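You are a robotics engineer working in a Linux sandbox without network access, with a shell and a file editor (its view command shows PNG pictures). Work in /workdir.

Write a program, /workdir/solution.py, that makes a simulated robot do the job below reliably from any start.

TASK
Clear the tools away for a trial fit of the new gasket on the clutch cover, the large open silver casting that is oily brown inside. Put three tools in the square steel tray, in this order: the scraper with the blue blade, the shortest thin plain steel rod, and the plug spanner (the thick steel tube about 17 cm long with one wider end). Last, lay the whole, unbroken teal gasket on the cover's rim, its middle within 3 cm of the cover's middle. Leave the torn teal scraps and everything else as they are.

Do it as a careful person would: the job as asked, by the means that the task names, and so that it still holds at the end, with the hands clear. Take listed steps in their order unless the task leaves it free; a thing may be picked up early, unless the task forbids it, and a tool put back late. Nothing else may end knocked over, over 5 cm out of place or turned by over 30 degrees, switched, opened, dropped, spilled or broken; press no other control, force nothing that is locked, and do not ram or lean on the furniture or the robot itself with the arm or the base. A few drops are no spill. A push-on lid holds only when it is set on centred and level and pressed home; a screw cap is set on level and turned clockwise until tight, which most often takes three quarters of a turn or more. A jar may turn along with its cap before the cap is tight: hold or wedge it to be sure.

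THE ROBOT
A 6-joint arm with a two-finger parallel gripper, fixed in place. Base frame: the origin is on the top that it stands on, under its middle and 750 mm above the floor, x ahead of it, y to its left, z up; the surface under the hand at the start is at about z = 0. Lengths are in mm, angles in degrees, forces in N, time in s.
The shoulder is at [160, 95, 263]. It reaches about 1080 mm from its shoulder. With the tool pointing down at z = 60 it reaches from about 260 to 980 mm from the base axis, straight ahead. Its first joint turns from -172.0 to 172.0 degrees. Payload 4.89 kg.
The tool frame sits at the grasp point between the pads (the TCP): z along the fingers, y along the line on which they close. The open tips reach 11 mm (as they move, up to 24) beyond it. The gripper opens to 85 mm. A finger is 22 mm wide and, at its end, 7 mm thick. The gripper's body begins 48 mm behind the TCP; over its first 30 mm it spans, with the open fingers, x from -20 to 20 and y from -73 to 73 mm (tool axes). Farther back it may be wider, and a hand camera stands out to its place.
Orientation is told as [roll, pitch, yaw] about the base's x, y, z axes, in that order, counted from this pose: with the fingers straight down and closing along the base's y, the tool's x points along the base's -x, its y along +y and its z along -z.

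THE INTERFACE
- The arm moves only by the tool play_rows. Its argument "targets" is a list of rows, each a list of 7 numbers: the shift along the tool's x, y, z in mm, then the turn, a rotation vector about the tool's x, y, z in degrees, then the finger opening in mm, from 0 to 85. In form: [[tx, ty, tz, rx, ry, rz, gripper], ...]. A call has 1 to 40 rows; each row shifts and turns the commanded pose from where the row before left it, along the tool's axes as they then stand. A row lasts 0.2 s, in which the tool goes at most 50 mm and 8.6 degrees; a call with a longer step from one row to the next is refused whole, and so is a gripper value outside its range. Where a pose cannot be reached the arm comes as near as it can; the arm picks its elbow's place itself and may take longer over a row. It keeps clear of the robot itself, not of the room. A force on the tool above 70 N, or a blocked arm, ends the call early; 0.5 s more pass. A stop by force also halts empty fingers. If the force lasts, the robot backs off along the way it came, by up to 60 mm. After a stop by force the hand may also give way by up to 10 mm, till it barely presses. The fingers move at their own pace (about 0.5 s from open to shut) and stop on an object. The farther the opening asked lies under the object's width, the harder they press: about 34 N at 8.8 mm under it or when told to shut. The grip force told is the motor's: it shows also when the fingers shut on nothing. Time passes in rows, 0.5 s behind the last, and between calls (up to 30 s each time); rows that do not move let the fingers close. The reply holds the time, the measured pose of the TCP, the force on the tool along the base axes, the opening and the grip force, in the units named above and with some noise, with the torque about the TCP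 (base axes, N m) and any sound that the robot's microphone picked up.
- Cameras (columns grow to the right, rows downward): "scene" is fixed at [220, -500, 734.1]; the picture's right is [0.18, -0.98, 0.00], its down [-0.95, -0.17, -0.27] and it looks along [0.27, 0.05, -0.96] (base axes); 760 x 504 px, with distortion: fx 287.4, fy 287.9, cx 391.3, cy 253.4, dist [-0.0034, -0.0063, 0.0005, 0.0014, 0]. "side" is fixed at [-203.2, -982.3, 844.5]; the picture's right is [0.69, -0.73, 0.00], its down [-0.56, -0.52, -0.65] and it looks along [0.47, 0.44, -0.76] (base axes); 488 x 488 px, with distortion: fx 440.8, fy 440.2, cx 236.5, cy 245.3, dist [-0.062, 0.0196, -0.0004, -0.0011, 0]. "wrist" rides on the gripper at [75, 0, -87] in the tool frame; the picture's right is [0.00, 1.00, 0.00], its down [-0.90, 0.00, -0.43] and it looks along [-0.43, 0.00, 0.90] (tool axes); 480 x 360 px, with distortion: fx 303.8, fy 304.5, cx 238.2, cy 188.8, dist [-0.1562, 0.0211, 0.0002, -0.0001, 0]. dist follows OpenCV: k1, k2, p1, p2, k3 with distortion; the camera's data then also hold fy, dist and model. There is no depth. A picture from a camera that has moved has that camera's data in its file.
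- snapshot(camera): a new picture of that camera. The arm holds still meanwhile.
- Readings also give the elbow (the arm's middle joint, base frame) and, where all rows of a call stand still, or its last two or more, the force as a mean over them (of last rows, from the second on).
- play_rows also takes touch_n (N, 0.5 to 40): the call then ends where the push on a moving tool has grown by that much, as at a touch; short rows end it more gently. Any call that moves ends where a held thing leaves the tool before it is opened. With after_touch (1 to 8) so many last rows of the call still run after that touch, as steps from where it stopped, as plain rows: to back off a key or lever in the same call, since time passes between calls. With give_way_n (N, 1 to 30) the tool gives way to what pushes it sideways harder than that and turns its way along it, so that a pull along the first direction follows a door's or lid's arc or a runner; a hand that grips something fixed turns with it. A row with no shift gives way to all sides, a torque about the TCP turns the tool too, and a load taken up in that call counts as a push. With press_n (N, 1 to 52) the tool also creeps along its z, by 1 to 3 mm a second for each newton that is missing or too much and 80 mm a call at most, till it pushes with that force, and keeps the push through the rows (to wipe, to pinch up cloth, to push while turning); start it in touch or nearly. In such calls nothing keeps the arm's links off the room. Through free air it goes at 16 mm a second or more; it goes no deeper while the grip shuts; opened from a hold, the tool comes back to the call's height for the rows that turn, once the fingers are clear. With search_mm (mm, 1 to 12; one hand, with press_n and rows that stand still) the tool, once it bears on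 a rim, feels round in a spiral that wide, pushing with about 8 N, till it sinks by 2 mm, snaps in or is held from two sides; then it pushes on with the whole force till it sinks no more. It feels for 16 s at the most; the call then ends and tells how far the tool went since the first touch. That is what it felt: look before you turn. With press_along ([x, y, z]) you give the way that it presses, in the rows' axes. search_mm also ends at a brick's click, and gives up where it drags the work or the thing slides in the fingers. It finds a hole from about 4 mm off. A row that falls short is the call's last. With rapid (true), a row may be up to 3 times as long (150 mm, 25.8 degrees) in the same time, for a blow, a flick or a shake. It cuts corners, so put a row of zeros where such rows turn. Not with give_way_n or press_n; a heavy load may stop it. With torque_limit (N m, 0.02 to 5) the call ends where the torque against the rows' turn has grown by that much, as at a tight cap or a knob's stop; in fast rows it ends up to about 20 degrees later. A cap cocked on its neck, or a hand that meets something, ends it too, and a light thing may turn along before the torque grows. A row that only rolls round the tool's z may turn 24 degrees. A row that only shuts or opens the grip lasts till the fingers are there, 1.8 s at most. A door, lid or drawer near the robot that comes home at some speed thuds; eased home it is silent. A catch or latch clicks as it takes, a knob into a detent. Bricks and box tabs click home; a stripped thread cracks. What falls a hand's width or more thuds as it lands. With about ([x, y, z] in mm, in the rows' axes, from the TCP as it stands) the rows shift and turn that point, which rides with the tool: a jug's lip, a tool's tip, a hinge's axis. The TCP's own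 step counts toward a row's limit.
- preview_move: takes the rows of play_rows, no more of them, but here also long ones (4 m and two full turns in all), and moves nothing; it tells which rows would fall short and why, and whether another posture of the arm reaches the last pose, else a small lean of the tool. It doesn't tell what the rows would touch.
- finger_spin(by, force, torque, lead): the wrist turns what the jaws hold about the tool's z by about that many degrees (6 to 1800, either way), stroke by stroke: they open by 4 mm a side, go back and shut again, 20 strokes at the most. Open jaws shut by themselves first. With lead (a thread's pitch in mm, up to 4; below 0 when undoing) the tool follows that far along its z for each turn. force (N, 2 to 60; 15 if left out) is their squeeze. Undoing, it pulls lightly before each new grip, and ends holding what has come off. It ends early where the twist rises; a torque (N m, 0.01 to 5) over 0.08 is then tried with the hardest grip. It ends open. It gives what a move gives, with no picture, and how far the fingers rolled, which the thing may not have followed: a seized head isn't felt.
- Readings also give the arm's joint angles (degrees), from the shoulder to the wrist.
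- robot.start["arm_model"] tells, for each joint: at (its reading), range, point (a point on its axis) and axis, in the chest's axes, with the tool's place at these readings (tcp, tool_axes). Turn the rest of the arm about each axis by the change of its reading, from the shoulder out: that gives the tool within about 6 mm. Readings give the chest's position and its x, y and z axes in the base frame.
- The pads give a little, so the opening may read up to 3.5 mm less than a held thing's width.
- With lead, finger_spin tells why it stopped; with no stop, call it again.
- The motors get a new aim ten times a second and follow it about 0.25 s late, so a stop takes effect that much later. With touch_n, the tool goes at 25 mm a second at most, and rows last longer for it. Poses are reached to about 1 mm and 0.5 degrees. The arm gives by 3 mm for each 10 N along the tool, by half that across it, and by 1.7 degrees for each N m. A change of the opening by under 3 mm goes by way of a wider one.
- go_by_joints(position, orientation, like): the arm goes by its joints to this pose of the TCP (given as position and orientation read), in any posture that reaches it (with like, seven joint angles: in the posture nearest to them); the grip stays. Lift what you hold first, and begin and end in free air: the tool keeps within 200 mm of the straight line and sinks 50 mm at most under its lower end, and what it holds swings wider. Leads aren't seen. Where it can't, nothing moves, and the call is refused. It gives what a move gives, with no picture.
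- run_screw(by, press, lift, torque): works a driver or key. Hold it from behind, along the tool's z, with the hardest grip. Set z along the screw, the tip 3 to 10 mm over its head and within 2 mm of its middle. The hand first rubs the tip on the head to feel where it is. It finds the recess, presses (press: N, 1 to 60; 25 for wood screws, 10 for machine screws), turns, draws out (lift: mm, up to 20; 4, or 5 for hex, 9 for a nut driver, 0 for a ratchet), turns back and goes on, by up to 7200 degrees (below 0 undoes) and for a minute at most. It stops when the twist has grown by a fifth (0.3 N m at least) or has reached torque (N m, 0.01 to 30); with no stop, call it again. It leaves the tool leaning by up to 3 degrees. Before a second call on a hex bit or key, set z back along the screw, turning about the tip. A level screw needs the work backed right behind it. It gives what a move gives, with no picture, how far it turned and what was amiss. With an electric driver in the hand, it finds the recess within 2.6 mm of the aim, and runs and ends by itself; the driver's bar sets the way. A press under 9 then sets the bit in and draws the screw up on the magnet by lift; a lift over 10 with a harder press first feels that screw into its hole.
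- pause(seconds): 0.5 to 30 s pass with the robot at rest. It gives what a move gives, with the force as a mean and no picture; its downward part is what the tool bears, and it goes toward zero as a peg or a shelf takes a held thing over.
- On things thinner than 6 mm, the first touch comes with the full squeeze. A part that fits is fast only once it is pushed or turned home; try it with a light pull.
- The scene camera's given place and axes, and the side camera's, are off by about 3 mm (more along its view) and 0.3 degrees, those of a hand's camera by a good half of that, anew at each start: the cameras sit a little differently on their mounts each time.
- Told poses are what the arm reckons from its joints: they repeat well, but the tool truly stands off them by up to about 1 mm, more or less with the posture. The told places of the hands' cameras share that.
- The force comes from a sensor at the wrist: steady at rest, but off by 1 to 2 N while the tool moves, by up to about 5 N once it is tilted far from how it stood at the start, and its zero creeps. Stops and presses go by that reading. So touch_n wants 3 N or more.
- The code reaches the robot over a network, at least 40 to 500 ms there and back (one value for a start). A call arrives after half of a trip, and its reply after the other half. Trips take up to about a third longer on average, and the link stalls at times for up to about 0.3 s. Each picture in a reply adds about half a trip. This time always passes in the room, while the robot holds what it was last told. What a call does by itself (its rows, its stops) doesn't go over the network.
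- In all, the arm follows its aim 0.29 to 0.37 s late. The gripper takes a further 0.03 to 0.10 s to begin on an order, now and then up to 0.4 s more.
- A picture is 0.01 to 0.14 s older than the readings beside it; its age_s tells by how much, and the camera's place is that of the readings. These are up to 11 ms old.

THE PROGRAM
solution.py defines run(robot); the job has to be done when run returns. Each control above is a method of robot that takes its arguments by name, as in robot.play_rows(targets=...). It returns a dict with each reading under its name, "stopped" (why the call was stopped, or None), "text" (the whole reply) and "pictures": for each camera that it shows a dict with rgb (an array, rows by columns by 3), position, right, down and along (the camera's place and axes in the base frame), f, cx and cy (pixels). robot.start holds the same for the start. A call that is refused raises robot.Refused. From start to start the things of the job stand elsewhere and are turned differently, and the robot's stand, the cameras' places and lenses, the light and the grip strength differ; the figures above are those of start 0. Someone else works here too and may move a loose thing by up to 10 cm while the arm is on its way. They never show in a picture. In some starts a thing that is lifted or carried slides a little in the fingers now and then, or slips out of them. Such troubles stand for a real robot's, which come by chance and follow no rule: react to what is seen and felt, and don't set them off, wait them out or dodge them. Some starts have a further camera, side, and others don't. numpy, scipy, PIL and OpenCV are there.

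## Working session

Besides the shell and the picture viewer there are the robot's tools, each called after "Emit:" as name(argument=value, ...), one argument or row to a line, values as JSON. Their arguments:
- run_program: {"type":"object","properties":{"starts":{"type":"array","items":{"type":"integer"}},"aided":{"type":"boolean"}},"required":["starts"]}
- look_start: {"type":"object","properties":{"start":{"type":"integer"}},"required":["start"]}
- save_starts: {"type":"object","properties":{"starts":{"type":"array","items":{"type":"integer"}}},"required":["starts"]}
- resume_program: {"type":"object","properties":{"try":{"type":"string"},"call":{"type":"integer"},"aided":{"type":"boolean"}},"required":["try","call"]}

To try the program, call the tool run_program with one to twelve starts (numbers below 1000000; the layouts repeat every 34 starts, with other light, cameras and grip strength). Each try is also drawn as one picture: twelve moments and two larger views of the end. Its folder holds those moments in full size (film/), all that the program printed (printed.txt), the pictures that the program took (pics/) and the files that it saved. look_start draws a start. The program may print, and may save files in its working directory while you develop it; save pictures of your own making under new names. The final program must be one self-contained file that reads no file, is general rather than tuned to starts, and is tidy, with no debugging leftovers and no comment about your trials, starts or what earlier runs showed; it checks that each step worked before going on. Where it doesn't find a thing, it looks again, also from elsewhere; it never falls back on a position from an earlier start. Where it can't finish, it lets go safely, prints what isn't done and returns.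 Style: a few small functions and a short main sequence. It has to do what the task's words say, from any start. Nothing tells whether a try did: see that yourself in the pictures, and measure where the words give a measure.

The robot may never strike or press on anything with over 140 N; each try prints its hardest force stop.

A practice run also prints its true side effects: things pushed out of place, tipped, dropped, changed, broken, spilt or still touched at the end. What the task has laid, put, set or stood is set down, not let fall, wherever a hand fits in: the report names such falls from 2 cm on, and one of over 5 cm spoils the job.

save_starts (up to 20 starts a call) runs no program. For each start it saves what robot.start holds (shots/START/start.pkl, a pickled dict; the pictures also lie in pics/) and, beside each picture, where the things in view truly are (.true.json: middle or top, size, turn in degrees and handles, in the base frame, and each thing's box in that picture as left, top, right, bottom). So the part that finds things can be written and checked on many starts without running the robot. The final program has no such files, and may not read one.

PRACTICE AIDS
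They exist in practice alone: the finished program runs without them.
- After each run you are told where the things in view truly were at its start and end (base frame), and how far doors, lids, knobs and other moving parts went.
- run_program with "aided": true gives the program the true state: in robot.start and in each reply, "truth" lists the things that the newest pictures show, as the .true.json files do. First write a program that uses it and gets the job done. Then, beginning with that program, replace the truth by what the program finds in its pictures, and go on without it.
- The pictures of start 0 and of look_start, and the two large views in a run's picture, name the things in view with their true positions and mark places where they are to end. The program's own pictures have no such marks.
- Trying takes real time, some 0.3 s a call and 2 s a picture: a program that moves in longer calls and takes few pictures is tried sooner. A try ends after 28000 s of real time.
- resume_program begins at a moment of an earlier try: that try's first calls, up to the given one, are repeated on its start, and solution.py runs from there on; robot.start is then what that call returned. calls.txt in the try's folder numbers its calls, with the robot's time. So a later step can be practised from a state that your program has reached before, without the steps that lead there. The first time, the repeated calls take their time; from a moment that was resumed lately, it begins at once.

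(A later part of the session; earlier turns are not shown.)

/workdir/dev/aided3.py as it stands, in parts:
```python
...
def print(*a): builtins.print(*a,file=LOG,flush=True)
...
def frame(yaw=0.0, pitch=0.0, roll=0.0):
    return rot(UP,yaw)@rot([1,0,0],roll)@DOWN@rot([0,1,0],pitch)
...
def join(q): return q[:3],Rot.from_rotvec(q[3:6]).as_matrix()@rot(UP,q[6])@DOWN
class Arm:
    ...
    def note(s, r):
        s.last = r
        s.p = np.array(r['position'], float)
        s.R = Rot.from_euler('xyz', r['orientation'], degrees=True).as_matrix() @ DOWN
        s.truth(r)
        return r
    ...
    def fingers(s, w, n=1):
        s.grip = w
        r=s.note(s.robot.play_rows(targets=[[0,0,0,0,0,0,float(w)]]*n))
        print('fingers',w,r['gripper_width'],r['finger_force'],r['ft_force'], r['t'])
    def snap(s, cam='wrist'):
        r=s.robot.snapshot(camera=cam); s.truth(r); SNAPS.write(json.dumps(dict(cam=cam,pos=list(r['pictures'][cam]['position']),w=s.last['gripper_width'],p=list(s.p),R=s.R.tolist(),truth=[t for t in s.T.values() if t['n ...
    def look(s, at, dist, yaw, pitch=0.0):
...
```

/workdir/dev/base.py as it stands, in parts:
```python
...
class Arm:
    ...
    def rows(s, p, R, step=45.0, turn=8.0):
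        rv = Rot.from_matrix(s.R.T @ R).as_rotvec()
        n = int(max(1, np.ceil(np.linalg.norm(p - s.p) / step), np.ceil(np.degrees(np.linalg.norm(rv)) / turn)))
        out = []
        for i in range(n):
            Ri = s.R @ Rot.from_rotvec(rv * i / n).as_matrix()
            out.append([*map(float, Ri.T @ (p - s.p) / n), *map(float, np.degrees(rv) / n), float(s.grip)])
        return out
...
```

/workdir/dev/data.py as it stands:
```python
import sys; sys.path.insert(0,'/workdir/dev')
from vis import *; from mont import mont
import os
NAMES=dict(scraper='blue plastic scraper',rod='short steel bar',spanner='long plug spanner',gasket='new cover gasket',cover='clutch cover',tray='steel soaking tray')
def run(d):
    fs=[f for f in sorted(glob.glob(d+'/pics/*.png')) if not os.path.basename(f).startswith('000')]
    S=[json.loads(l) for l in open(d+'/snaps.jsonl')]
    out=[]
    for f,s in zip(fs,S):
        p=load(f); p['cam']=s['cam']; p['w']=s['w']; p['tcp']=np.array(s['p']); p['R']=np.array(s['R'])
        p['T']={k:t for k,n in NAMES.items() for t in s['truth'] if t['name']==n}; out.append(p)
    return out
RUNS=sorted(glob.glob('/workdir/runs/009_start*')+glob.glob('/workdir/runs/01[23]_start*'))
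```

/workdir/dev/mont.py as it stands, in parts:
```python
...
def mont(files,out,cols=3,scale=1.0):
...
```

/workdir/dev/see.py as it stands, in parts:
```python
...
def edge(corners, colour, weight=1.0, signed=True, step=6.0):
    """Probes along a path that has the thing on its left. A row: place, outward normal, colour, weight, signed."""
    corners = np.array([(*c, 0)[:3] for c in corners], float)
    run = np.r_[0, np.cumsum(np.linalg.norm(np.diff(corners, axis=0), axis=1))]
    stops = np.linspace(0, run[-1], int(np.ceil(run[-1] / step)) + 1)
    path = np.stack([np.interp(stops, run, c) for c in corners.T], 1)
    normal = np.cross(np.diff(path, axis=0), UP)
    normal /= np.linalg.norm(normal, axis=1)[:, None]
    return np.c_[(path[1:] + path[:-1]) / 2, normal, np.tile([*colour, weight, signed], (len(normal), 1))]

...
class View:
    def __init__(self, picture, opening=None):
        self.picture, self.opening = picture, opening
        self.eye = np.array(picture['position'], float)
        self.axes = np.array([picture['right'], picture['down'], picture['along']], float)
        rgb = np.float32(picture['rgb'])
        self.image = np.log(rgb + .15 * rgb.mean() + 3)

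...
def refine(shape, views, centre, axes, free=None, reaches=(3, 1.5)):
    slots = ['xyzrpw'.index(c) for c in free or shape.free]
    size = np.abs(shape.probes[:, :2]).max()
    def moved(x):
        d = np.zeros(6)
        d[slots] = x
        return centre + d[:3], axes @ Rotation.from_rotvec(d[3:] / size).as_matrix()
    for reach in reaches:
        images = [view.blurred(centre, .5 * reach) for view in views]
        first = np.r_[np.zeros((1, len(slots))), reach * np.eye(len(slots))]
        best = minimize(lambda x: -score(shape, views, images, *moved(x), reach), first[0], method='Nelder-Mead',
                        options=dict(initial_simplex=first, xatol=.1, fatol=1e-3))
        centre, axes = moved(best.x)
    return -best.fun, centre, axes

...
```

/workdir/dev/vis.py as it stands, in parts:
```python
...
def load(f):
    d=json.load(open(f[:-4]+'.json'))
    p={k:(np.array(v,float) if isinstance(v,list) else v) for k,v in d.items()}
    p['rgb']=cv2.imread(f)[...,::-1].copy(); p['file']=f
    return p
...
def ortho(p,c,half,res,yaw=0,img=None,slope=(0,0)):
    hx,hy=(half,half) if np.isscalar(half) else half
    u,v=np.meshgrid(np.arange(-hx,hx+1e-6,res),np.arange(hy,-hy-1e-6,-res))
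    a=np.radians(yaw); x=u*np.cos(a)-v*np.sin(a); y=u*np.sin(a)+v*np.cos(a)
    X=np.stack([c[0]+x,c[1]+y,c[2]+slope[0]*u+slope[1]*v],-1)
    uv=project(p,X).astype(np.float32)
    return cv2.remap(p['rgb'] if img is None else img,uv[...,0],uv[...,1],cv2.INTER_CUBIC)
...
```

```bash
cd /workdir/dev; cat > main.py <<'E'
"""Puts three tools in the steel tray, then lays the new gasket on the clutch cover's rim.

Things are found by fitting their outlines to the wrist camera's pictures. Units are mm and degrees.
"""
from collections import namedtuple
from functools import partial
from itertools import product

import cv2
import numpy as np
from scipy import fft
from scipy.optimize import minimize
from scipy.spatial.transform import Rotation

UP = np.array([0.0, 0.0, 1.0])
DOWN = np.diag([-1.0, 1.0, -1.0])

Fit = namedtuple('Fit', 'score centre axes')


class Setback(Exception):
    """A step did not work out; it may be tried again."""


# ---------------------------------------------------------------- geometry

def turn(axis, degrees):
    return Rotation.from_rotvec(np.multiply(axis, degrees), degrees=True).as_matrix()


def flat(degrees):
    return np.array([np.cos(np.radians(degrees)), np.sin(np.radians(degrees)), 0.0])


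def heading(vector):
    return np.degrees(np.arctan2(vector[1], vector[0]))


def angle(a, b):
    return np.degrees(np.arctan2(np.linalg.norm(np.cross(a, b)), np.dot(a, b)))


def apart(a, b):
    """Distance on the level."""
    return np.hypot(*(a - b)[:2])


def hand(yaw, lean=0.0, roll=0.0):
    """Tool axes with the fingers down and the camera behind, leaning back from the heading `yaw`."""
    return turn(UP, yaw) @ turn([1, 0, 0], roll) @ DOWN @ turn([0, 1, 0], -lean)


# ---------------------------------------------------------------- what the things look like

BRIGHT, STEEL, TEAL, BLUE = (.3, .4, .3), (0, 0, 1), (-3, 1.5, 1.5), (-1, -1, 2)  # weights of log R, G, B
RIM_HEIGHT = 62.5
COVER_MIDDLE = (-5.5, -11, 0)  # from the middle of its rim
RING = [(90, 120), (80, 124), (68, 126), (6, 122), (-6, 119), (-42, 104), (-55, 96), (-60, 95), (-75, 96),
        (-102, 102), (-113, 104), (-120, 103), (-125, 100), (-128, 91), (-132, 72), (-133, 54), (-132, 48),
        (-125, 35), (-122, 25), (-119, -19), (-114, -45), (-107, -67), (-97, -87), (-84, -104), (-70, -116),
        (-53, -125), (-34, -130), (-16, -132), (5, -130), (32, -125), (50, -119), (65, -109), (77, -96),
        (83, -86), (90, -65), (98, -52), (101, -45), (113, 4), (118, 19), (129, 44), (131, 54), (130, 65),
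        (123, 79), (101, 110), (96, 116), (90, 120)]
LUGS = [(67, 133), (1, 129), (-90.5, 98.5), (128, 69), (-118, 15.5), (111, -2.5), (-107, -70.5), (83, -72.5),
        (37.5, -124), (-27.5, -134.5)]


def edge(corners, colour, weight=1.0, signed=True, step=4.0):
    """Probes along a path that has the thing on its left.

    A row holds place, outward normal, colour, weight, and whether the thing must be the stronger in that colour.
    """
    corners = np.array([(*corner, 0)[:3] for corner in corners], float)
    run = np.r_[0, np.cumsum(np.linalg.norm(np.diff(corners, axis=0), axis=1))]
    stops = np.linspace(0, run[-1], int(np.ceil(run[-1] / step)) + 1)
    path = np.stack([np.interp(stops, run, column) for column in corners.T], 1)
    normal = np.cross(np.diff(path, axis=0), UP)
    normal /= np.linalg.norm(normal, axis=1)[:, None]
    return np.c_[(path[1:] + path[:-1]) / 2, normal, np.tile([*colour, weight, signed], (len(normal), 1))]


def flanks(profile, colour, **how):
    """Both sides of a long thing, from stations (along, half width[, height])."""
    right = [(along, -half, *height) for along, half, *height in profile]
    return np.r_[edge(right, colour, **how), edge(profile[::-1], colour, **how)]


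def bar(first, last, half, weight=1.0):
    return flanks([(first, half), (last, half)], STEEL, weight=weight, signed=False)


def end(at, half):
    return edge([(at, -half), (at, half)], STEEL, step=2, signed=False)


def band(loop, half, colour, **how):
    outer, inner = edge(loop, colour, **how), edge(loop[::-1], colour, **how)
    probes = np.r_[outer, inner]
    probes[:, :3] += half * probes[:, 3:6]
    return probes


def arc(middle, radius, first, last):
    return [tuple(middle[:2] + radius * flat(a)[:2]) for a in np.linspace(first, last, 9)]


def ring(colour):
    """The sealing face, with its bolt lugs, that the gasket and the cover share."""
    strip = band(RING, 3.1, colour, step=6)
    lugs = np.concatenate([edge(arc(lug, 7, 0, 360), colour) for lug in LUGS])
    off_lugs = np.linalg.norm(strip[:, None, :2] - LUGS, axis=2).min(1) > 8
    off_strip = [abs(cv2.pointPolygonTest(np.float32(RING), tuple(p), True)) > 4.5 for p in lugs[:, :2]]
    return np.r_[strip[off_lugs], lugs[off_strip]]


def square(half, radius):
    loop = [p for a in (0, 90, 180, 270) for p in arc((half - radius) * 2 ** .5 * flat(a + 45), radius, a, a + 90)]
    return loop + loop[:1]


class Shape:
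    """A thing's outline, and pairs of flanks that would show it to be part of something longer.

    `sure` is the score that a close look must reach, `heights` are where to start looking, `free` names the
    shifts (x, y, z) and turns (r, p, w) to fit, and the outline repeats after a turn of `span`.
    """

    def __init__(self, name, sure, heights, free, outline, absent=(), span=360):
        self.name, self.sure, self.heights, self.free, self.span = name, sure, heights, free, span
        parts = [np.concatenate(outline)] + list(absent)
        self.probes = np.concatenate(parts)
        self.part = np.repeat(np.arange(len(parts)), [len(part) for part in parts])
        self.radius = np.abs(parts[0][:, :2]).max()

    def outline(self, fit):
        return fit.centre + self.probes[self.part == 0, :3] @ fit.axes.T


GASKET = Shape('gasket', .75, (10, 45), 'xyzrpw', [ring(TEAL)])
COVER = Shape('clutch cover', .6, (RIM_HEIGHT,), 'xyw', [ring(BRIGHT)])
TRAY = Shape('tray', .45, (39.5,), 'xyw', span=90, outline=[
    edge(square(83, 15), BRIGHT, signed=False, step=5), band(square(83, 15), 1.3, BRIGHT, weight=.25, step=5)])
SCRAPER = Shape('scraper', .66, (12, 70), 'xyzw', [
    flanks([(21, 12, 0), (87, 16, -9)], BLUE, step=3), edge([(87, -16, -10), (87, 16, -10)], BLUE, step=2),
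    edge([(19, 11, 8), (19, -11, 8)], BLUE, step=2), bar(-84, 14, 13.5, .6), end(-89, 9)])
ROD = Shape('short rod', .58, (15,), 'xyzw', span=180, outline=[
    bar(-64, 64, 4.7), end(67, 3), end(-67, 3), flanks([(-64, 4.7), (64, 4.7)], STEEL, weight=.3)],
    absent=[bar(way * 72, way * 96, half, -.5) for way in (1, -1) for half in (4.7, 10)])
SPANNER = Shape('plug spanner', .68, (10,), 'xyzw', outline=[
    bar(-85, -43, 10.2, 2), bar(-22, 85, 5.2), end(87, 4), end(-87, 8),
    flanks([(-85, 10.2), (-43, 10.2), (-25, 5.2)], BRIGHT, weight=2), flanks([(-25, 5.2), (85, 5.2)], BRIGHT)],
    absent=[bar(92, 116, 5.2, -1), bar(-116, -92, 5.2, -1), bar(-116, -92, 10, -1)])
PADS = Shape('finger pads', .6, (), 'xyz', [
    probes for low, high in ((44.3, 49.8), (-49.8, -44.3)) for probes in (
        edge([(-4, high), (-28, high), (-28, low), (-4, low)], BRIGHT, step=1.5),
        edge([(9, low), (9, high)], BRIGHT, signed=False, step=1))])


# ---------------------------------------------------------------- fitting outlines to pictures

NOISE = .08  # steps in log colour below this count for little


class View:
    """A picture in log colours. With the fingers' `opening`, the part that they hide counts as unseen."""

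    def __init__(self, picture, opening=None, shift=0.0):
        self.picture, self.opening = picture, opening
        self.eye = np.add(picture['position'], shift)
        self.axes = np.array([picture['right'], picture['down'], picture['along']], float)
        rgb = np.float32(picture['rgb'])
        self.image = np.log(rgb + .15 * rgb.mean() + 3)

    def pixels(self, points):
        lens, (rows, columns) = self.picture, self.image.shape[:2]
        x, y, z = np.moveaxis((points - self.eye) @ self.axes.T, -1, 0)
        x, y = x / np.maximum(z, 1), y / np.maximum(z, 1)
        k1, k2, p1, p2, k3 = lens['dist']
        r2 = x * x + y * y
        gain = 1 + r2 * (k1 + r2 * (k2 + r2 * k3))
        u = lens['f'] * (x * gain + 2 * p1 * x * y + p2 * (r2 + 2 * x * x)) + lens['cx']
        v = lens['fy'] * (y * gain + 2 * p2 * x * y + p1 * (r2 + 2 * y * y)) + lens['cy']
        seen = (r2 < 2.5) & (u > 2) & (v > 2) & (u < columns - 3) & (v < rows - 3)
        if self.opening is not None:
            seen &= (y < (.12 if self.opening > 70 else .06)) | (np.abs(x) < self.opening / 290)
        return np.float32(u), np.float32(v), seen

    def blurred(self, near, mm):
        return cv2.GaussianBlur(self.image, (0, 0), max(.3, mm * self.picture['f'] / np.linalg.norm(near - self.eye)))

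    def middle(self):
        return self.eye - self.axes[2] * self.eye[2] / self.axes[2, 2]


def votes(view, image, probes, centre, axes, reach):
    """How well each probe agrees with an edge in the picture (-1 to 1), and whether it is seen."""
    place, normal = centre + probes[:, :3] @ axes.T, probes[:, 3:6] @ axes.T
    tangent = np.cross(axes[:, 2], normal)
    u, v, seen = view.pixels(place + reach * np.array([-normal, normal, -tangent, tangent]))
    value = (cv2.remap(image, u, v, cv2.INTER_LINEAR) * probes[:, 6:9]).sum(-1)
    across, along = value[0] - value[1], value[2] - value[3]
    power = across ** 2 + along ** 2 + NOISE ** 2
    return np.where(probes[:, 10], across / np.sqrt(power), (across ** 2 - along ** 2) / power), seen.all(0)


def score(shape, views, images, centre, axes, reach, share=.9):
    """Mean vote, less that of the flanks that should be absent; seeing under `share` of the outline costs."""
    total, count, weight = 0, 0, np.abs(shape.probes[:, 9])
    for view, image in zip(views, images):
        vote, seen = votes(view, image, shape.probes, centre, axes, reach)
        total = total + np.bincount(shape.part, vote * weight * seen)
        count = count + np.bincount(shape.part, weight * seen)
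    unseen = np.maximum(share * np.bincount(shape.part, weight) - count, 0)
    total[1:] += .4 * unseen[1:]
    mean = total / (count + unseen)
    return mean[0] - .6 * mean[1:].max(initial=0)


def refine(shape, views, centre, axes, free=None, share=.9, reaches=(3, 1.5)):
    """The best fit near a given pose."""
    slots = ['xyzrpw'.index(letter) for letter in free or shape.free]

    def moved(x):
        change = np.zeros(6)
        change[slots] = x
        return centre + change[:3], axes @ Rotation.from_rotvec(change[3:] / shape.radius).as_matrix()

    for reach in reaches:
        images = [view.blurred(centre, reach / 2) for view in views]
        simplex = reach * np.eye(len(slots) + 1, len(slots), -1)
        best = minimize(lambda x: -score(shape, views, images, *moved(x), reach, share), simplex[0],
                        method='Nelder-Mead', options=dict(initial_simplex=simplex, xatol=.1, fatol=1e-3))
        centre, axes = moved(best.x)
    return Fit(-best.fun, centre, axes)


def edge_spectra(shape, view, grid):
    """For each kind of probe in a shape: the spectrum of the picture's edge directions on a level grid."""
    u, v, seen = view.pixels(grid)
    top = cv2.GaussianBlur(cv2.remap(view.image, u, v, cv2.INTER_LINEAR), (0, 0), .7)
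    seen = cv2.erode(np.uint8(seen), np.ones((3, 3)))
    kinds = shape.probes[:, [6, 7, 8, 10]]
    for kind in np.unique(kinds, axis=0):
        gy, gx = np.gradient(top @ np.float32(kind[:3]))
        field, power = -2 * (gx + 1j * gy) * seen, 1 if kind[3] else 2
        field = (field / np.sqrt(np.abs(field) ** 2 + NOISE ** 2)) ** power
        yield fft.fft2(np.complex64(field)), power, shape.probes[(kinds == kind).all(1)]


def sweep(shape, view, middle, half, height, cell=2.0):
    """Tries every place and heading in a level square, and yields the best few poses."""
    n = fft.next_fast_len(int(2 * (half + shape.radius) / cell))
    ticks = (np.arange(n) - n // 2) * cell
    grid = np.stack([*np.meshgrid(ticks + middle[0], ticks + middle[1]), np.full((n, n), height)], -1)
    spectra = list(edge_spectra(shape, view, grid))
    best, best_yaw = np.full((n, n), -np.inf), np.zeros((n, n))
    for yaw in np.arange(0, shape.span, 2.5):
        spin, product_sum = np.exp(1j * np.radians(yaw)), 0
        for spectrum, power, probes in spectra:
            place = np.round((probes[:, 0] + 1j * probes[:, 1]) * spin / cell)
            kernel = np.zeros((n, n), np.complex64)
            np.add.at(kernel, (place.imag.astype(int), place.real.astype(int)),
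                      probes[:, 9] * ((probes[:, 3] + 1j * probes[:, 4]) * spin) ** power)
            product_sum = product_sum + spectrum * fft.fft2(kernel).conj()
        match = fft.ifft2(product_sum).real
        best_yaw[match > best] = yaw
        best = np.maximum(best, match)
    best[np.abs(grid - middle)[..., :2].max(-1) > half] = -np.inf
    for _ in range(3):
        at = np.unravel_index(best.argmax(), best.shape)
        yield grid[at], turn(UP, best_yaw[at])
        best[np.linalg.norm(grid - grid[at], axis=-1) < 25] = -np.inf


def single_fits(shape, view, middle, half):
    """Likely places of a thing in one picture."""
    free = shape.free if shape is GASKET else 'xyw'
    return [refine(shape, [view], centre, axes, free)
            for height in shape.heights for centre, axes in sweep(shape, view, middle, half, height)]


def stereo_fits(shape, views, middle, half):
    """Likely places of a thing in two pictures, which together tell its height; the best comes first."""
    fits, images = [], [view.blurred(middle, 1.5) for view in views]
    for view in views:
        for centre, axes in sweep(shape, view, middle, half, middle[2]):
            if 'z' in shape.free:
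                ray = centre - view.eye
                centre = max((centre + ray * (z - centre[2]) / ray[2] for z in range(0, 100, 4)),
                             key=lambda place: score(shape, views, images, place, axes, 3))
            fits.append(refine(shape, views, centre, axes))
    return sorted(fits, key=lambda fit: -fit.score)


def camera_error(view, position, axes):
    """How far the wrist camera sits from its told place, in tool axes, judged by the wide open pads."""
    centre, whole = position + 11 * axes[:, 0], [View(view.picture)]
    fit = max((refine(PADS, whole, centre + axes @ [x, y, 0], axes[:, ::-1], reaches=(2, 1, .5))
               for x, y in product((-3, 0, 3), repeat=2)), key=lambda fit: fit.score)
    return axes.T @ (centre - fit.centre) * (fit.score > PADS.sure)


# ---------------------------------------------------------------- the arm

SHOULDER = np.array([60.0, 0.0, 263.0])  # on the first joint's axis
CAMERA = np.array([75.0, 0.0, -87.0])  # in the tool frame
GAZE = np.array([-.3, 0.0, .954])  # the middle of the camera's free view, above the fingers
FINGERTIP = 24.4  # beyond the TCP, when nearly shut
WIDE = 85.0
TRAVEL_HEIGHT = 115.0


def posture(position, axes):
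    """The first joint's angle and how far the upper arm and forearm stretch for a pose."""
    wrist = position - 242 * axes[:, 2] - SHOULDER
    swing = heading(wrist) - np.degrees(np.arcsin(min(1, 127 / np.hypot(*wrist[:2]))))
    side = flat(swing + 90)
    link = np.cross(axes[:, 2], side)
    return swing, np.linalg.norm(wrist - 127 * side - 100 * link / np.linalg.norm(link))


def in_reach(position, axes):
    swing, stretch = posture(position, axes)
    return swing > -108 and 250 < stretch < 811


def to_polar(position, axes):
    """A pose as radius, bearing, height, lean (a rotation vector) and yaw, the yaw within the wrist's range."""
    hinge = np.cross(-UP, axes[:, 2])
    lean = hinge / max(np.linalg.norm(hinge), 1e-9) * angle(-UP, axes[:, 2])
    yaw, swing = heading((turn(lean, -1) @ axes @ DOWN)[:, 0]), posture(position, axes)[0]
    return np.r_[apart(position, SHOULDER), heading(position - SHOULDER), position[2], lean,
                 swing + (yaw - swing + 180) % 360 - 180]


def from_polar(q):
    return SHOULDER * [1, 1, 0] + q[0] * flat(q[1]) + q[2] * UP, turn(q[3:6], 1) @ hand(q[6])


def path_rows(start, goal, count):
    """Steps between two polar poses. The arm swings where it is drawn in the most, clear of what overhangs."""
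    t = np.linspace(0, 1, count + 1)
    path = start + np.outer(t, goal - start)
    path[:, 1] += (goal[1] - start[1]) * t * (1 - t) * np.clip((goal[0] - start[0]) / 150, -1, 1)
    poses = [from_polar(q) for q in path]
    return np.array([[*R0.T @ (p1 - p0), *Rotation.from_matrix(R0.T @ R1).as_rotvec(degrees=True)]
                     for (p0, R0), (p1, R1) in zip(poses, poses[1:])])


class Arm:
    def __init__(self, robot):
        self.robot, self.opening, self.camera_shift = robot, WIDE, np.zeros(3)
        self.held = None  # the width of what it holds, and the pose where that was taken
        self.note(robot.start)

    def note(self, reading):
        self.position, self.width = np.array(reading['position'], float), reading['gripper_width']
        self.axes = Rotation.from_euler('xyz', reading['orientation'], degrees=True).as_matrix() @ DOWN

    def play(self, rows, **options):
        """Plays rows; tells whether they all ran, and raises a setback where the held thing is lost."""
        for first in range(0, len(rows), 40):
            targets = [[*map(float, row), float(self.opening)] for row in rows[first:first + 40]]
            reply = self.robot.play_rows(targets=targets, **options)
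            self.note(reply)
            if self.held and self.width < self.held[0] / 2:
                self.held = None
                raise Setback('it slipped out of the fingers')
            if reply['stopped']:
                return False
        return True

    def rows_to(self, position, axes, step):
        start, goal = to_polar(self.position, self.axes), to_polar(position, axes)
        sizes = np.linalg.norm(path_rows(start, goal, 20).reshape(-1, 2, 3), axis=2)
        return path_rows(start, goal, int(20.5 * (sizes / [step, 8]).max()) + 1)

    def move(self, position, axes, step=45.0):
        if not self.play(np.r_[self.rows_to(position, axes, step), np.zeros((2, 6))]):
            raise Setback('something was in the way of the arm')

    def rise(self, height, step=20.0):
        if self.position[2] < height - 3:
            self.move(np.r_[self.position[:2], height], self.axes, step)

    def travel(self, position, axes, step=45.0):
        """Goes to a pose, over the things on the bench."""
        self.rise(TRAVEL_HEIGHT)
        self.move(np.r_[position[:2], max(position[2], TRAVEL_HEIGHT)], axes, step)
        if position[2] < TRAVEL_HEIGHT:
            self.move(position, axes, step)

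    def lower(self, position, axes, touch):
        """Goes down slowly to a pose, or till it touches; tells how far above the pose it ended."""
        self.play(self.rows_to(position, axes, 4), touch_n=touch)
        return self.position[2] - position[2]

    def fingers(self, opening):
        self.opening = opening
        self.play(np.zeros((2, 6)))

    def grip(self, width):
        self.fingers(0)
        if abs(self.width - width) > 1.5 + .1 * width:
            self.fingers(min(self.width + 14, WIDE))
            raise Setback('the fingers did not close on it')
        self.held = width, self.position, self.axes

    def release(self):
        self.held = None
        self.fingers(self.width + 6)
        self.rise(self.position[2] + 60)

    def put_back(self):
        """Sets a held thing down where it was taken."""
        _, position, axes = self.held
        self.rise(position[2] + 130)
        self.move(position + 130 * UP, axes, 25)
        self.lower(position, axes, 8)
        self.release()

    def view(self):
        picture = self.robot.snapshot(camera='wrist')['pictures']['wrist']
        return View(picture, 0 if self.held else self.opening, self.axes @ self.camera_shift)

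    def look(self, target, distance):
        """Takes a picture of a place from the base's side, as upright as the reach allows."""
        self.rise(TRAVEL_HEIGHT)
        self.opening = WIDE
        for swing, lean in product((0, -30, -60), (4, 10, -4, 16, -12, 22, 28, 34, 40)):
            axes = hand(heading(target - SHOULDER) + swing, lean)
            position = target - axes @ (distance * GAZE + CAMERA)
            if in_reach(position, axes):
                self.travel(position, axes)
                break
        return self.view()


# ---------------------------------------------------------------- finding things

SURVEY = [(-25, 350, -8), (-45, 500, 8), (-74, 680, 8), (-88, 470, -12)]  # bearing, radius, lean
SECOND_SURVEY = [(-85, 720, 20), (-60, 650, 12), (-65, 420, -12), (-5, 330, -4)]


class Bench:
    """Finds things with the wrist camera and remembers where they were last seen."""

    def __init__(self, arm):
        self.arm, self.views, self.places, self.doubted = arm, [], {}, {}

    def survey(self, stations):
        arm, shots = self.arm, []
        arm.rise(TRAVEL_HEIGHT)
        arm.opening = WIDE
        for bearing, radius, lean in stations:
            arm.travel(SHOULDER + radius * flat(bearing) + 70 * UP, hand(bearing, lean))
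            shots.append((arm.view(), arm.position, arm.axes))
        arm.camera_shift = np.median([camera_error(*shot) for shot in shots], axis=0)
        self.views = [View(view.picture, WIDE, axes @ arm.camera_shift) for view, _, axes in shots]

    def guesses(self, shape, near):
        """Places worth a close look: the last known one, those about `near`, then those that surveys show."""
        if shape in self.places and near is None:
            yield self.places[shape]
            near = self.places[shape].centre
        if near is not None:
            fits = single_fits(shape, self.arm.look(near * [1, 1, 0], 380), near, 150)
            yield from distinct(sorted(fits, key=lambda fit: apart(fit.centre, near) / 500 - fit.score))
        for stations in (None, SURVEY, SECOND_SURVEY):
            if stations or not self.views:
                self.survey(stations or SURVEY)
            fits = [fit for view in self.views for fit in single_fits(shape, view, view.middle(), 300)]
            yield from distinct(sorted(fits, key=lambda fit: -fit.score))

    def close_views(self, shape, guess):
        """Two pictures of a guessed place, taken from either side of the thing."""
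        if shape in (GASKET, COVER, TRAY):
            across, distance = flat(heading(guess.centre - SHOULDER) + 90), 150 + 1.7 * shape.radius
        else:
            across, distance = flat(heading(guess.axes[:, 1])), 235
        return [self.arm.look(guess.centre + side * across, distance) for side in (45, -45)]

    def belongs_elsewhere(self, shape, fit):
        """Whether a fit runs along the outline of another thing that has been found."""
        others = [other.outline(place) for other, place in self.places.items() if other in (COVER, TRAY, SPANNER)]
        gaps = np.linalg.norm(shape.outline(fit)[:, None] - np.concatenate(others), axis=2).min(1)
        return np.mean(gaps < 8) > .5

    def find(self, shape, near=None):
        for guess in self.guesses(shape, near):
            for fit in stereo_fits(shape, self.close_views(shape, guess), guess.centre, 50):
                if fit.score > shape.sure and not (shape is ROD and self.belongs_elsewhere(shape, fit)):
                    self.places[shape] = fit
                    return fit
        raise Setback(f'the {shape.name} was not found')

    def confirm(self, shape):
        """Checks from where the hand is that a thing still lies where it was found."""
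        found, doubted = self.places[shape], self.doubted.get(shape)
        fit = refine(shape, [self.arm.view()], found.centre, found.axes, 'xyw', share=.25)
        if fit.score > .6 * shape.sure and apart(fit.centre, found.centre) < 6:
            return
        if doubted is None or apart(doubted.centre, found.centre) > 4:
            self.doubted[shape] = found
            raise Setback(f'the {shape.name} was not where it had been seen')


def distinct(fits):
    """The first three fits that are plausible and lie in different places."""
    kept = []
    for fit in fits:
        if fit.score > .35 and all(apart(fit.centre, other.centre) > 30 for other in kept):
            kept.append(fit)
    return kept[:3]


# ---------------------------------------------------------------- the tools

# grip: where along the tool; width, opening: of the fingers; depth: of their tips under the tool's axis;
# lean: of the hand; slot: place and heading in the tray, whose y axis points away from the robot
Tool = namedtuple('Tool', 'shape grip width opening depth lean slot')
TOOLS = [Tool(SCRAPER, -52, 28, 44, 10, 5, (-4, -4, 45)),
         Tool(ROD, -12, 9.7, 20, 12, 12, (23, -25, 45)),
         Tool(SPANNER, -58, 19.7, 34, 9.5, 0, (18.7, -.3, 124.5))]


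def tool_pose(tool, centre, yaw, least_lean):
    """The hand's pose on a level tool, and its lean, which is no more than the reach calls for."""
    point = centre + tool.grip * flat(yaw)
    for extra, roll in sorted(product(range(0, 36, 2), range(-36, 37, 2)), key=lambda o: o[0] ** 2 + 1.5 * o[1] ** 2):
        lean = least_lean + extra
        axes = hand(yaw, lean, roll)
        beyond = (tool.depth - 11 * np.sin(np.radians(lean))) / np.cos(np.radians(lean))
        position = point - (FINGERTIP - beyond) * axes[:, 2]
        if in_reach(position, axes) and in_reach(position + 80 * UP, axes):
            return position, axes, lean
    raise Setback('it is out of reach')


def pick_tool(arm, bench, tool, near):
    fit = bench.find(tool.shape, near)
    yaw = heading(fit.axes[:, 0])
    if tool.shape.span == 180 and flat(yaw) @ (fit.centre - SHOULDER) < 0:
        yaw += 180
    on_bench = fit.centre[2] < tool.depth + 4
    centre = np.r_[fit.centre[:2], tool.depth + .5] if on_bench else fit.centre
    position, axes, lean = tool_pose(tool, centre, yaw, tool.lean)
    arm.opening = tool.opening
    arm.travel(position + 45 * UP, axes)
    bench.confirm(tool.shape)
    if arm.lower(position, axes, 5) > 12:
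        raise Setback('the fingers came down on something')
    arm.grip(tool.width)
    return lean


def slot(tray, tool):
    """The middle and heading of a tool's place in the tray."""
    away = heading(tray.centre - SHOULDER)
    yaw = away + (heading(tray.axes[:, 0]) - away + 45) % 90 - 45
    way, (x, y, turned) = 1 if yaw > away else -1, tool.slot
    centre = np.r_[tray.centre[:2], tool.depth + 5] + x * flat(yaw - 90 * way) + y * flat(yaw)
    return centre, yaw + way * (turned - 90)


def lies_in_tray(bench, tool):
    tray = bench.places[TRAY]
    views = bench.close_views(TRAY, tray)
    tray = bench.places[TRAY] = stereo_fits(TRAY, views, tray.centre, 30)[0]
    for fit in stereo_fits(tool.shape, views, np.r_[tray.centre[:2], 12], 60):
        inside = np.abs((tool.shape.outline(fit) - tray.centre) @ tray.axes)[:, :2].max() < 90
        if inside and fit.score > .5 * tool.shape.sure and fit.centre[2] < 36:
            return True
    return False


def stow(tool, arm, bench, near):
    """Takes a tool to the tray and sets it down in there."""
    tray = bench.find(TRAY)
    if near is None and tool.shape is ROD:
        near = bench.find(COVER).centre
    lean = pick_tool(arm, bench, tool, near)
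    position, axes, _ = tool_pose(tool, *slot(tray, tool), lean)
    arm.travel(position + 80 * UP, axes, step=35)
    bench.confirm(TRAY)
    arm.move(position + 50 * UP, axes)
    if arm.lower(position - 10 * UP, axes, 9) > 34:
        raise Setback('it met the rim of the tray')
    arm.release()
    if not lies_in_tray(bench, tool):
        raise Setback('it was not seen in the tray')


# ---------------------------------------------------------------- the gasket

PINCHES = [(95.5, -55, 66), (122, 28, 66)]  # straight parts of its strip: x, y, heading


def pinch_pose(fit, pinch, depth):
    x, y, yaw = pinch
    axes = fit.axes @ hand(yaw)
    return fit.centre + fit.axes @ [x, y, 0] - (FINGERTIP - depth) * axes[:, 2], axes


def pick_gasket(arm, bench, near):
    """Pinches the gasket's strip; gives the pinch, and the gasket's middle and axes in the tool frame."""
    fit = bench.find(GASKET, near)
    pinch = next((pinch for pinch in PINCHES if in_reach(*pinch_pose(fit, pinch, 12))), PINCHES[0])
    position, axes = pinch_pose(fit, pinch, 12)
    position[2] = max(position[2], FINGERTIP - 2)
    arm.opening = 26
    arm.travel(position + 70 * UP, axes)
    bench.confirm(GASKET)
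    if arm.lower(position, axes, 4) > 14:
        raise Setback('the fingers came down on something')
    arm.grip(6.4)
    return pinch, arm.axes.T @ (fit.centre - arm.position), arm.axes.T @ fit.axes


def check_hold(arm, centre, axes):
    pass


def lay_gasket(arm, bench, near):
    """Lays the gasket on the cover's rim, hole over hole."""
    cover = bench.find(COVER)
    pinch, centre, axes = pick_gasket(arm, bench, near)
    arm.rise(200, step=10)
    check_hold(arm, centre, axes)
    position, level = pinch_pose(cover, pinch, 0)
    arm.move(position + 115 * UP, level, step=25)
    check_hold(arm, centre, axes)
    bench.confirm(COVER)
    arm.move(position + 25 * UP, level, step=15)
    if arm.lower(position - 10 * UP, level, 4) > 20:
        raise Setback('it met something above the rim')
    arm.release()
    fit = bench.places[GASKET] = Fit(0, cover.centre, cover.axes)
    fit = bench.find(GASKET)
    on_rim = abs(fit.centre[2] - RIM_HEIGHT) < 7 and angle(fit.axes[:, 2], UP) < 5
    if not on_rim or apart(fit.centre, cover.centre + cover.axes @ COVER_MIDDLE) > 27:
        raise Setback('it does not lie true on the rim')


# ---------------------------------------------------------------- the job

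def persist(step, arm, bench):
    """Tries a step a few times; after a setback it frees the hand and looks for the thing where the hand was."""
    near = None
    for _ in range(5):
        try:
            if arm.held:
                arm.put_back()
            step(arm, bench, near)
            return True
        except Setback as setback:
            print(f'Setback: {setback}')
            near = arm.position
    return False


def run(robot):
    arm = Arm(robot)
    bench = Bench(arm)
    steps = [(f'put the {tool.shape.name} in the tray', partial(stow, tool)) for tool in TOOLS]
    steps.append(('lay the gasket on the cover', lay_gasket))
    while steps and persist(steps[0][1], arm, bench):
        print('Done:', steps.pop(0)[0])
    if steps:
        print('Not done:', '; '.join(name for name, _ in steps))
E
cat > o1.py <<'E'
import sys,time; sys.path.insert(0,'/workdir/dev')
from data import *; import main; from main import *
import pickle; CAL=pickle.load(open('/workdir/dev/cal.pkl','rb'))
from multiprocessing import Pool
cv2.setNumThreads(1); np.set_printoptions(precision=2,suppress=True,linewidth=200)
SH=dict(scraper=SCRAPER,rod=ROD,spanner=SPANNER,gasket=GASKET,cover=COVER,tray=TRAY)
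OFF=dict(scraper=0,rod=28.3,spanner=-95.5,gasket=0,cover=0,tray=0)
def truth(p,k):
    t=p['T'][k]; c=np.array(t['centre']); A=turn(UP,t['yaw']+OFF[k])
    if k=='gasket': A=A@turn([0,1,0],-t['tilt'])
    if k=='cover': c=c+A@[5.5,11,0]; c[2]=62.5
    if k=='tray': c[2]=39.5
    return c,A
def err(k,f,c0,A0):
    sp=SH[k].span; return np.r_[A0.T@(f.centre-c0),(heading(f.axes[:,0])-heading(A0[:,0])+sp/2)%sp-sp/2]
def crun(d):
    r=run_(d)
    for p in r:
        if p['cam']=='wrist': p['position']=p['position']+p['R']@CAL[d]
    return r
import data; run_=data.run
def V(p,o=None): return View(p,(p['w'] if o is None else o) if p['cam']=='wrist' else None)
GOOD=[d for d in RUNS if not d.endswith(('start23','009_start8'))]
def stats(name,E):
    E=np.array(E); print(name,'mean',E.mean(0),'sd',E.std(0),'min',E.min(0),'max',E.max(0))
def one(d):
    r=crun(d); out={}
    for k,idx in dict(scraper=(5,6),rod=(15,16),spanner=(25,26),tray=(13,),cover=(35,36),gasket=(37,38)).items():
        c0,A0=truth(r[idx[0]],k); t0=time.time()
        f=stereo_fits(SH[k],[V(r[i]) for i in idx],c0+[10,-10,0],50)[0]
        out[k]=[f.score,*err(k,f,c0,A0),time.time()-t0]
        for i in dict(scraper=(7,),rod=(17,),spanner=(27,),tray=(11,21,31),cover=(44,) if '009' not in d else (),gasket=(39,))[k]:
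            v=V(r[i],0 if k in('tray','cover') else None)
            g=refine(SH[k],[v],f.centre,f.axes,'xyw',share=.25)
            rng=np.random.default_rng(0); F=[]
            for _ in range(8):
                h=refine(SH[k],[v],f.centre+flat(rng.uniform(0,360))*rng.uniform(20,100),f.axes@turn(UP,rng.uniform(-15,15)),'xyw',share=.25); F.append(h.score)
            out[k+str(i)]=[g.score,*err(k,g,c0,A0),apart(g.centre,f.centre),max(F)]
    return out
if __name__=='__main__':
    O=Pool(2).map(one,GOOD)
    for k in O[-1]: stats(k,[o[k] for o in O if k in o])
E
time python3 o1.py
```

```text
scraper mean [ 0.83 -2.14 -0.71  3.31 -0.04  0.52] sd [0.01 3.26 0.67 1.89 0.22 0.1 ] min [ 0.81 -6.55 -2.    0.37 -0.4   0.45] max [0.85 2.61 0.19 6.61 0.57 0.84]
scraper7 mean [ 0.82 -2.31 -0.57  3.31 -0.05  2.41  0.49] sd [0.02 1.77 0.74 1.89 0.48 1.08 0.15] min [ 0.77 -5.41 -3.3   0.37 -0.62  0.67  0.36] max [0.85 1.74 0.39 6.61 1.82 4.44 0.85]
rod mean [ 0.73  1.58 -0.05  1.14 -0.46  0.43] sd [0.02 1.51 0.73 0.96 0.66 0.02] min [ 0.7  -2.19 -1.47 -0.58 -2.25  0.4 ] max [0.79 4.76 1.27 2.73 0.15 0.48]
rod17 mean [ 0.67  3.11  0.2   1.14 -0.02  2.33  0.3 ] sd [0.08 3.09 0.91 0.96 1.53 1.59 0.12] min [ 0.49 -1.44 -1.44 -0.58 -2.06  0.19  0.15] max [0.82 9.82 1.79 2.73 4.34 5.74 0.66]
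spanner mean [ 0.8   0.63 -1.89  1.07  0.63  0.55] sd [0.03 1.31 0.79 1.17 0.22 0.03] min [ 0.72 -1.16 -3.45 -1.18  0.18  0.51] max [ 0.85  3.74 -0.89  3.69  1.16  0.6 ]
spanner27 mean [ 0.67  0.18 -2.55  1.07 -0.6   2.75  0.52] sd [0.03 3.22 0.78 1.17 0.37 1.28 0.03] min [ 0.61 -5.02 -4.47 -1.18 -1.28  0.58  0.46] max [ 0.71  4.67 -1.16  3.69  0.06  5.14  0.57]
tray mean [0.68 0.11 0.45 0.   0.07 0.1 ] sd [0.05 1.36 1.41 0.   0.37 0.01] min [ 0.59 -2.71 -3.26  0.   -0.85  0.09] max [0.78 2.44 3.37 0.   0.91 0.12]
tray11 mean [ 0.69  0.33 -0.01  0.    0.34  2.11  0.37] sd [0.05 1.98 2.5  0.   0.58 1.72 0.13] min [ 0.61 -3.23 -8.14  0.   -0.6   0.24  0.17] max [0.88 4.82 2.94 0.   2.01 6.54 0.76]
tray21 mean [ 0.72 -0.08  0.15  0.   -0.01  1.84  0.4 ] sd [0.07 1.66 1.66 0.   0.79 1.35 0.18] min [ 0.51 -4.04 -3.56  0.   -3.11  0.24  0.17] max [0.83 2.3  2.38 0.   0.98 5.23 0.74]
tray31 mean [0.8  0.47 0.89 0.   0.2  2.74 0.36] sd [0.09 2.96 2.21 0.   0.75 1.44 0.21] min [ 0.59 -6.04 -3.28  0.   -1.45  0.25  0.14] max [0.92 5.39 5.99 0.   1.78 6.06 0.86]
cover mean [ 0.94 -1.45  0.94  0.    0.12  0.4 ] sd [0.02 1.06 0.82 0.   0.17 0.02] min [ 0.9  -3.74 -0.63  0.   -0.33  0.36] max [0.96 1.11 3.12 0.   0.32 0.47]
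cover44 mean [ 0.7  -0.85  0.79  0.    1.09  1.33  0.31] sd [0.05 1.05 0.92 0.   1.   0.67 0.04] min [ 0.61 -2.74 -0.96  0.   -1.14  0.34  0.26] max [0.76 0.84 2.45 0.   2.38 2.67 0.43]
gasket mean [ 0.97 -0.27  0.43  0.06 -0.07  0.87] sd [0.   0.76 0.78 0.61 0.14 0.07] min [ 0.96 -1.65 -1.04 -1.18 -0.37  0.74] max [0.98 1.39 2.23 1.46 0.17 1.06]
gasket39 mean [ 0.99  0.81  0.71 -0.08 -0.56  1.54  0.18] sd [0.   0.85 0.71 0.65 0.14 0.79 0.08] min [ 0.99 -0.78 -0.54 -1.35 -0.92  0.05  0.13] max [ 0.99  2.34  2.23  1.28 -0.34  3.09  0.5 ]
real	1m0.084s
user	1m47.639s
sys	0m2.482s
```

```bash
cd /workdir/dev; cat > o2.py <<'E'
from o1 import *
R=[crun(d) for d in GOOD]
def cal(k,idx,make,xs,zs):
    S=np.zeros((len(zs),len(xs)))
    for r in R:
        c,A=truth(r[idx[0]],k)
        for i in idx:
            v=V(r[i]); im=v.blurred(c,.75)
            for a,z in enumerate(zs):
                for b,x in enumerate(xs):
                    vo,se=votes(v,im,make(x,z),c,A,1.5); S[a,b]+=(vo*se).mean()/len(R)/len(idx)
    a,b=np.unravel_index(S.argmax(),S.shape); print('best',xs[b],zs[a],S.max().round(2),' per z:',[(int(z),float(xs[s.argmax()]),float(s.max().round(2))) for z,s in zip(zs,S)])
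I=(5,6,7,0)
zs=np.arange(-12,13,3)
cal('scraper',I,lambda x,z:edge([(x,-12,z),(x,12,z)],BLUE,step=2),np.arange(75,105,1.),zs)
cal('scraper',I,lambda x,z:edge([(x,8,z),(x,-8,z)],BLUE,step=2),np.arange(8,35,1.),zs)
cal('scraper',I,lambda x,z:edge([(x,-7,z),(x,7,z)],STEEL,step=2,signed=False),np.arange(-100,-78,1.),zs)
for x in (40,60,80): cal('scraper',I,lambda w,z:flanks([(x-8,w,z),(x+8,w,z)],BLUE,step=2),np.arange(9,20,.5),zs)
for x in (-70,-40,-10): cal('scraper',I,lambda w,z:flanks([(x-12,w,z),(x+12,w,z)],STEEL,step=2,signed=False),np.arange(9,20,.5),zs)
ims=[ortho(R[j][i],truth(R[j][5],'scraper')[0],(110,30),.25,heading(truth(R[j][5],'scraper')[1][:,0]))[...,::-1] for j in (0,5,12) for i in (5,6)]
mont(ims,'../view/m1.png',2,1)
E
python3 o2.py
```

```text
best 89.0 -9 0.95  per z: [(-12, 92.0, 0.95), (-9, 89.0, 0.95), (-6, 86.0, 0.95), (-3, 83.0, 0.94), (0, 80.0, 0.91), (3, 77.0, 0.8), (6, 77.0, 0.69), (9, 75.0, 0.66), (12, 75.0, 0.58)]
best 13.0 9 0.97  per z: [(-12, 24.0, 0.72), (-9, 23.0, 0.73), (-6, 21.0, 0.73), (-3, 23.0, 0.75), (0, 20.0, 0.88), (3, 18.0, 0.94), (6, 15.0, 0.96), (9, 13.0, 0.97), (12, 11.0, 0.97)]
best -88.0 6 0.88  per z: [(-12, -87.0, 0.72), (-9, -87.0, 0.78), (-6, -87.0, 0.82), (-3, -87.0, 0.85), (0, -87.0, 0.86), (3, -88.0, 0.88), (6, -88.0, 0.88), (9, -89.0, 0.85), (12, -89.0, 0.81)]
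best 14.0 0 0.96  per z: [(-12, 15.0, 0.9), (-9, 15.0, 0.94), (-6, 14.5, 0.95), (-3, 14.5, 0.95), (0, 14.0, 0.96), (3, 14.5, 0.95), (6, 14.5, 0.94), (9, 14.0, 0.91), (12, 14.0, 0.81)]
best 17.0 -6 0.95  per z: [(-12, 17.0, 0.94), (-9, 17.0, 0.95), (-6, 17.0, 0.95), (-3, 16.5, 0.95), (0, 16.0, 0.95), (3, 16.0, 0.93), (6, 15.5, 0.88), (9, 14.5, 0.68), (12, 13.0, 0.43)]
best 17.0 -12 0.95  per z: [(-12, 17.0, 0.95), (-9, 17.0, 0.95), (-6, 17.0, 0.89), (-3, 17.0, 0.7), (0, 17.0, 0.46), (3, 16.5, 0.21), (6, 17.0, 0.07), (9, 15.5, 0.02), (12, 15.0, -0.01)]
best 11.0 6 0.8  per z: [(-12, 12.0, 0.5), (-9, 12.5, 0.57), (-6, 12.5, 0.65), (-3, 12.0, 0.69), (0, 11.5, 0.74), (3, 11.0, 0.79), (6, 11.0, 0.8), (9, 10.5, 0.8), (12, 10.5, 0.77)]
best 11.0 9 0.85  per z: [(-12, 13.5, 0.65), (-9, 13.0, 0.7), (-6, 13.0, 0.75), (-3, 12.5, 0.78), (0, 12.0, 0.81), (3, 11.5, 0.83), (6, 11.5, 0.85), (9, 11.0, 0.85), (12, 10.5, 0.84)]
best 10.5 9 0.84  per z: [(-12, 11.5, 0.53), (-9, 11.5, 0.59), (-6, 11.5, 0.67), (-3, 11.5, 0.75), (0, 11.0, 0.8), (3, 11.0, 0.83), (6, 11.0, 0.84), (9, 10.5, 0.84), (12, 10.5, 0.83)]
```

View /workdir/view/m1.png

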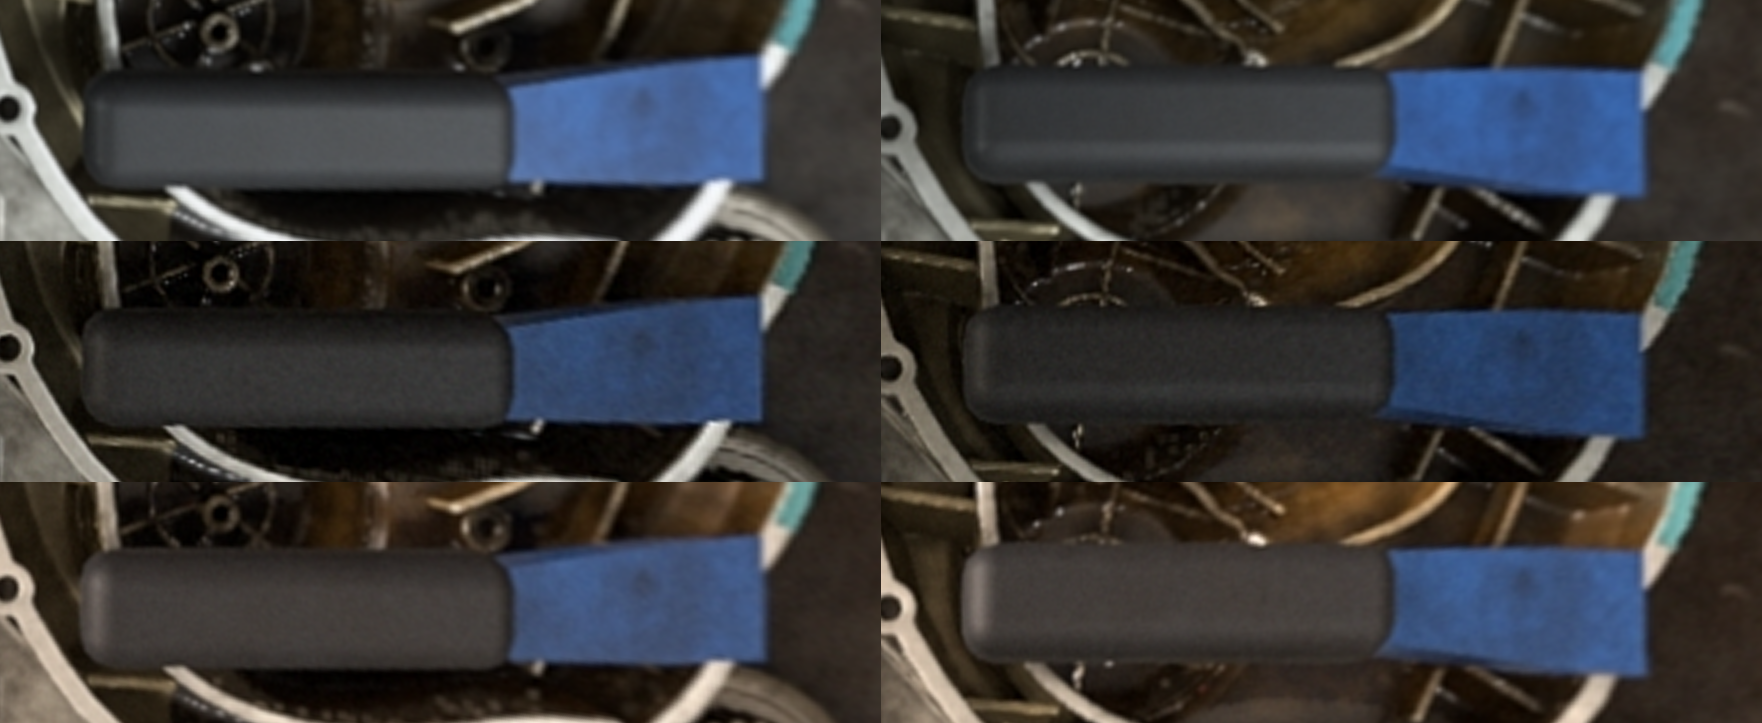

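```bash
cd /workdir/dev; python3 - <<'E'
s=open('o2.py').read()
s=s[:s.index('I=(5,6,7,0)')]+'''
zs=np.arange(-4,7,2)
for k,I,L in (('rod',(15,16,17),67),('spanner',(25,26,27),87)):
  for sg in (1,-1): cal(k,I,lambda x,z:edge([(x,-2.5,z),(x,2.5,z)],STEEL,step=1,signed=False),sg*np.arange(L-12,L+12,1.),zs)
ims=[ortho(R[j][i],truth(R[j][15],'rod')[0],(110,20),.25,heading(truth(R[j][15],'rod')[1][:,0]))[...,::-1] for j in (0,5,12) for i in (15,16)]
ims+=[ortho(R[j][i],truth(R[j][25],'spanner')[0],(110,20),.25,heading(truth(R[j][25],'spanner')[1][:,0]))[...,::-1] for j in (0,5,12) for i in (25,26)]
mont(ims,'../view/m1.png',2,1)
'''
open('o3.py','w').write(s)
E
python3 o3.py
```

```text
best 78.0 6 0.5  per z: [(-4, 71.0, -0.11), (-2, 70.0, -0.05), (0, 68.0, -0.02), (2, 67.0, 0.05), (4, 78.0, 0.21), (6, 78.0, 0.5)]
best -78.0 6 0.28  per z: [(-4, -78.0, 0.23), (-2, -78.0, 0.21), (0, -78.0, 0.19), (2, -78.0, 0.21), (4, -78.0, 0.23), (6, -78.0, 0.28)]
best 93.0 -4 0.22  per z: [(-4, 93.0, 0.22), (-2, 92.0, 0.21), (0, 90.0, 0.21), (2, 88.0, 0.21), (4, 86.0, 0.21), (6, 84.0, 0.2)]
best -91.0 -4 0.8  per z: [(-4, -91.0, 0.8), (-2, -91.0, 0.79), (0, -92.0, 0.77), (2, -92.0, 0.76), (4, -92.0, 0.74), (6, -92.0, 0.68)]
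```

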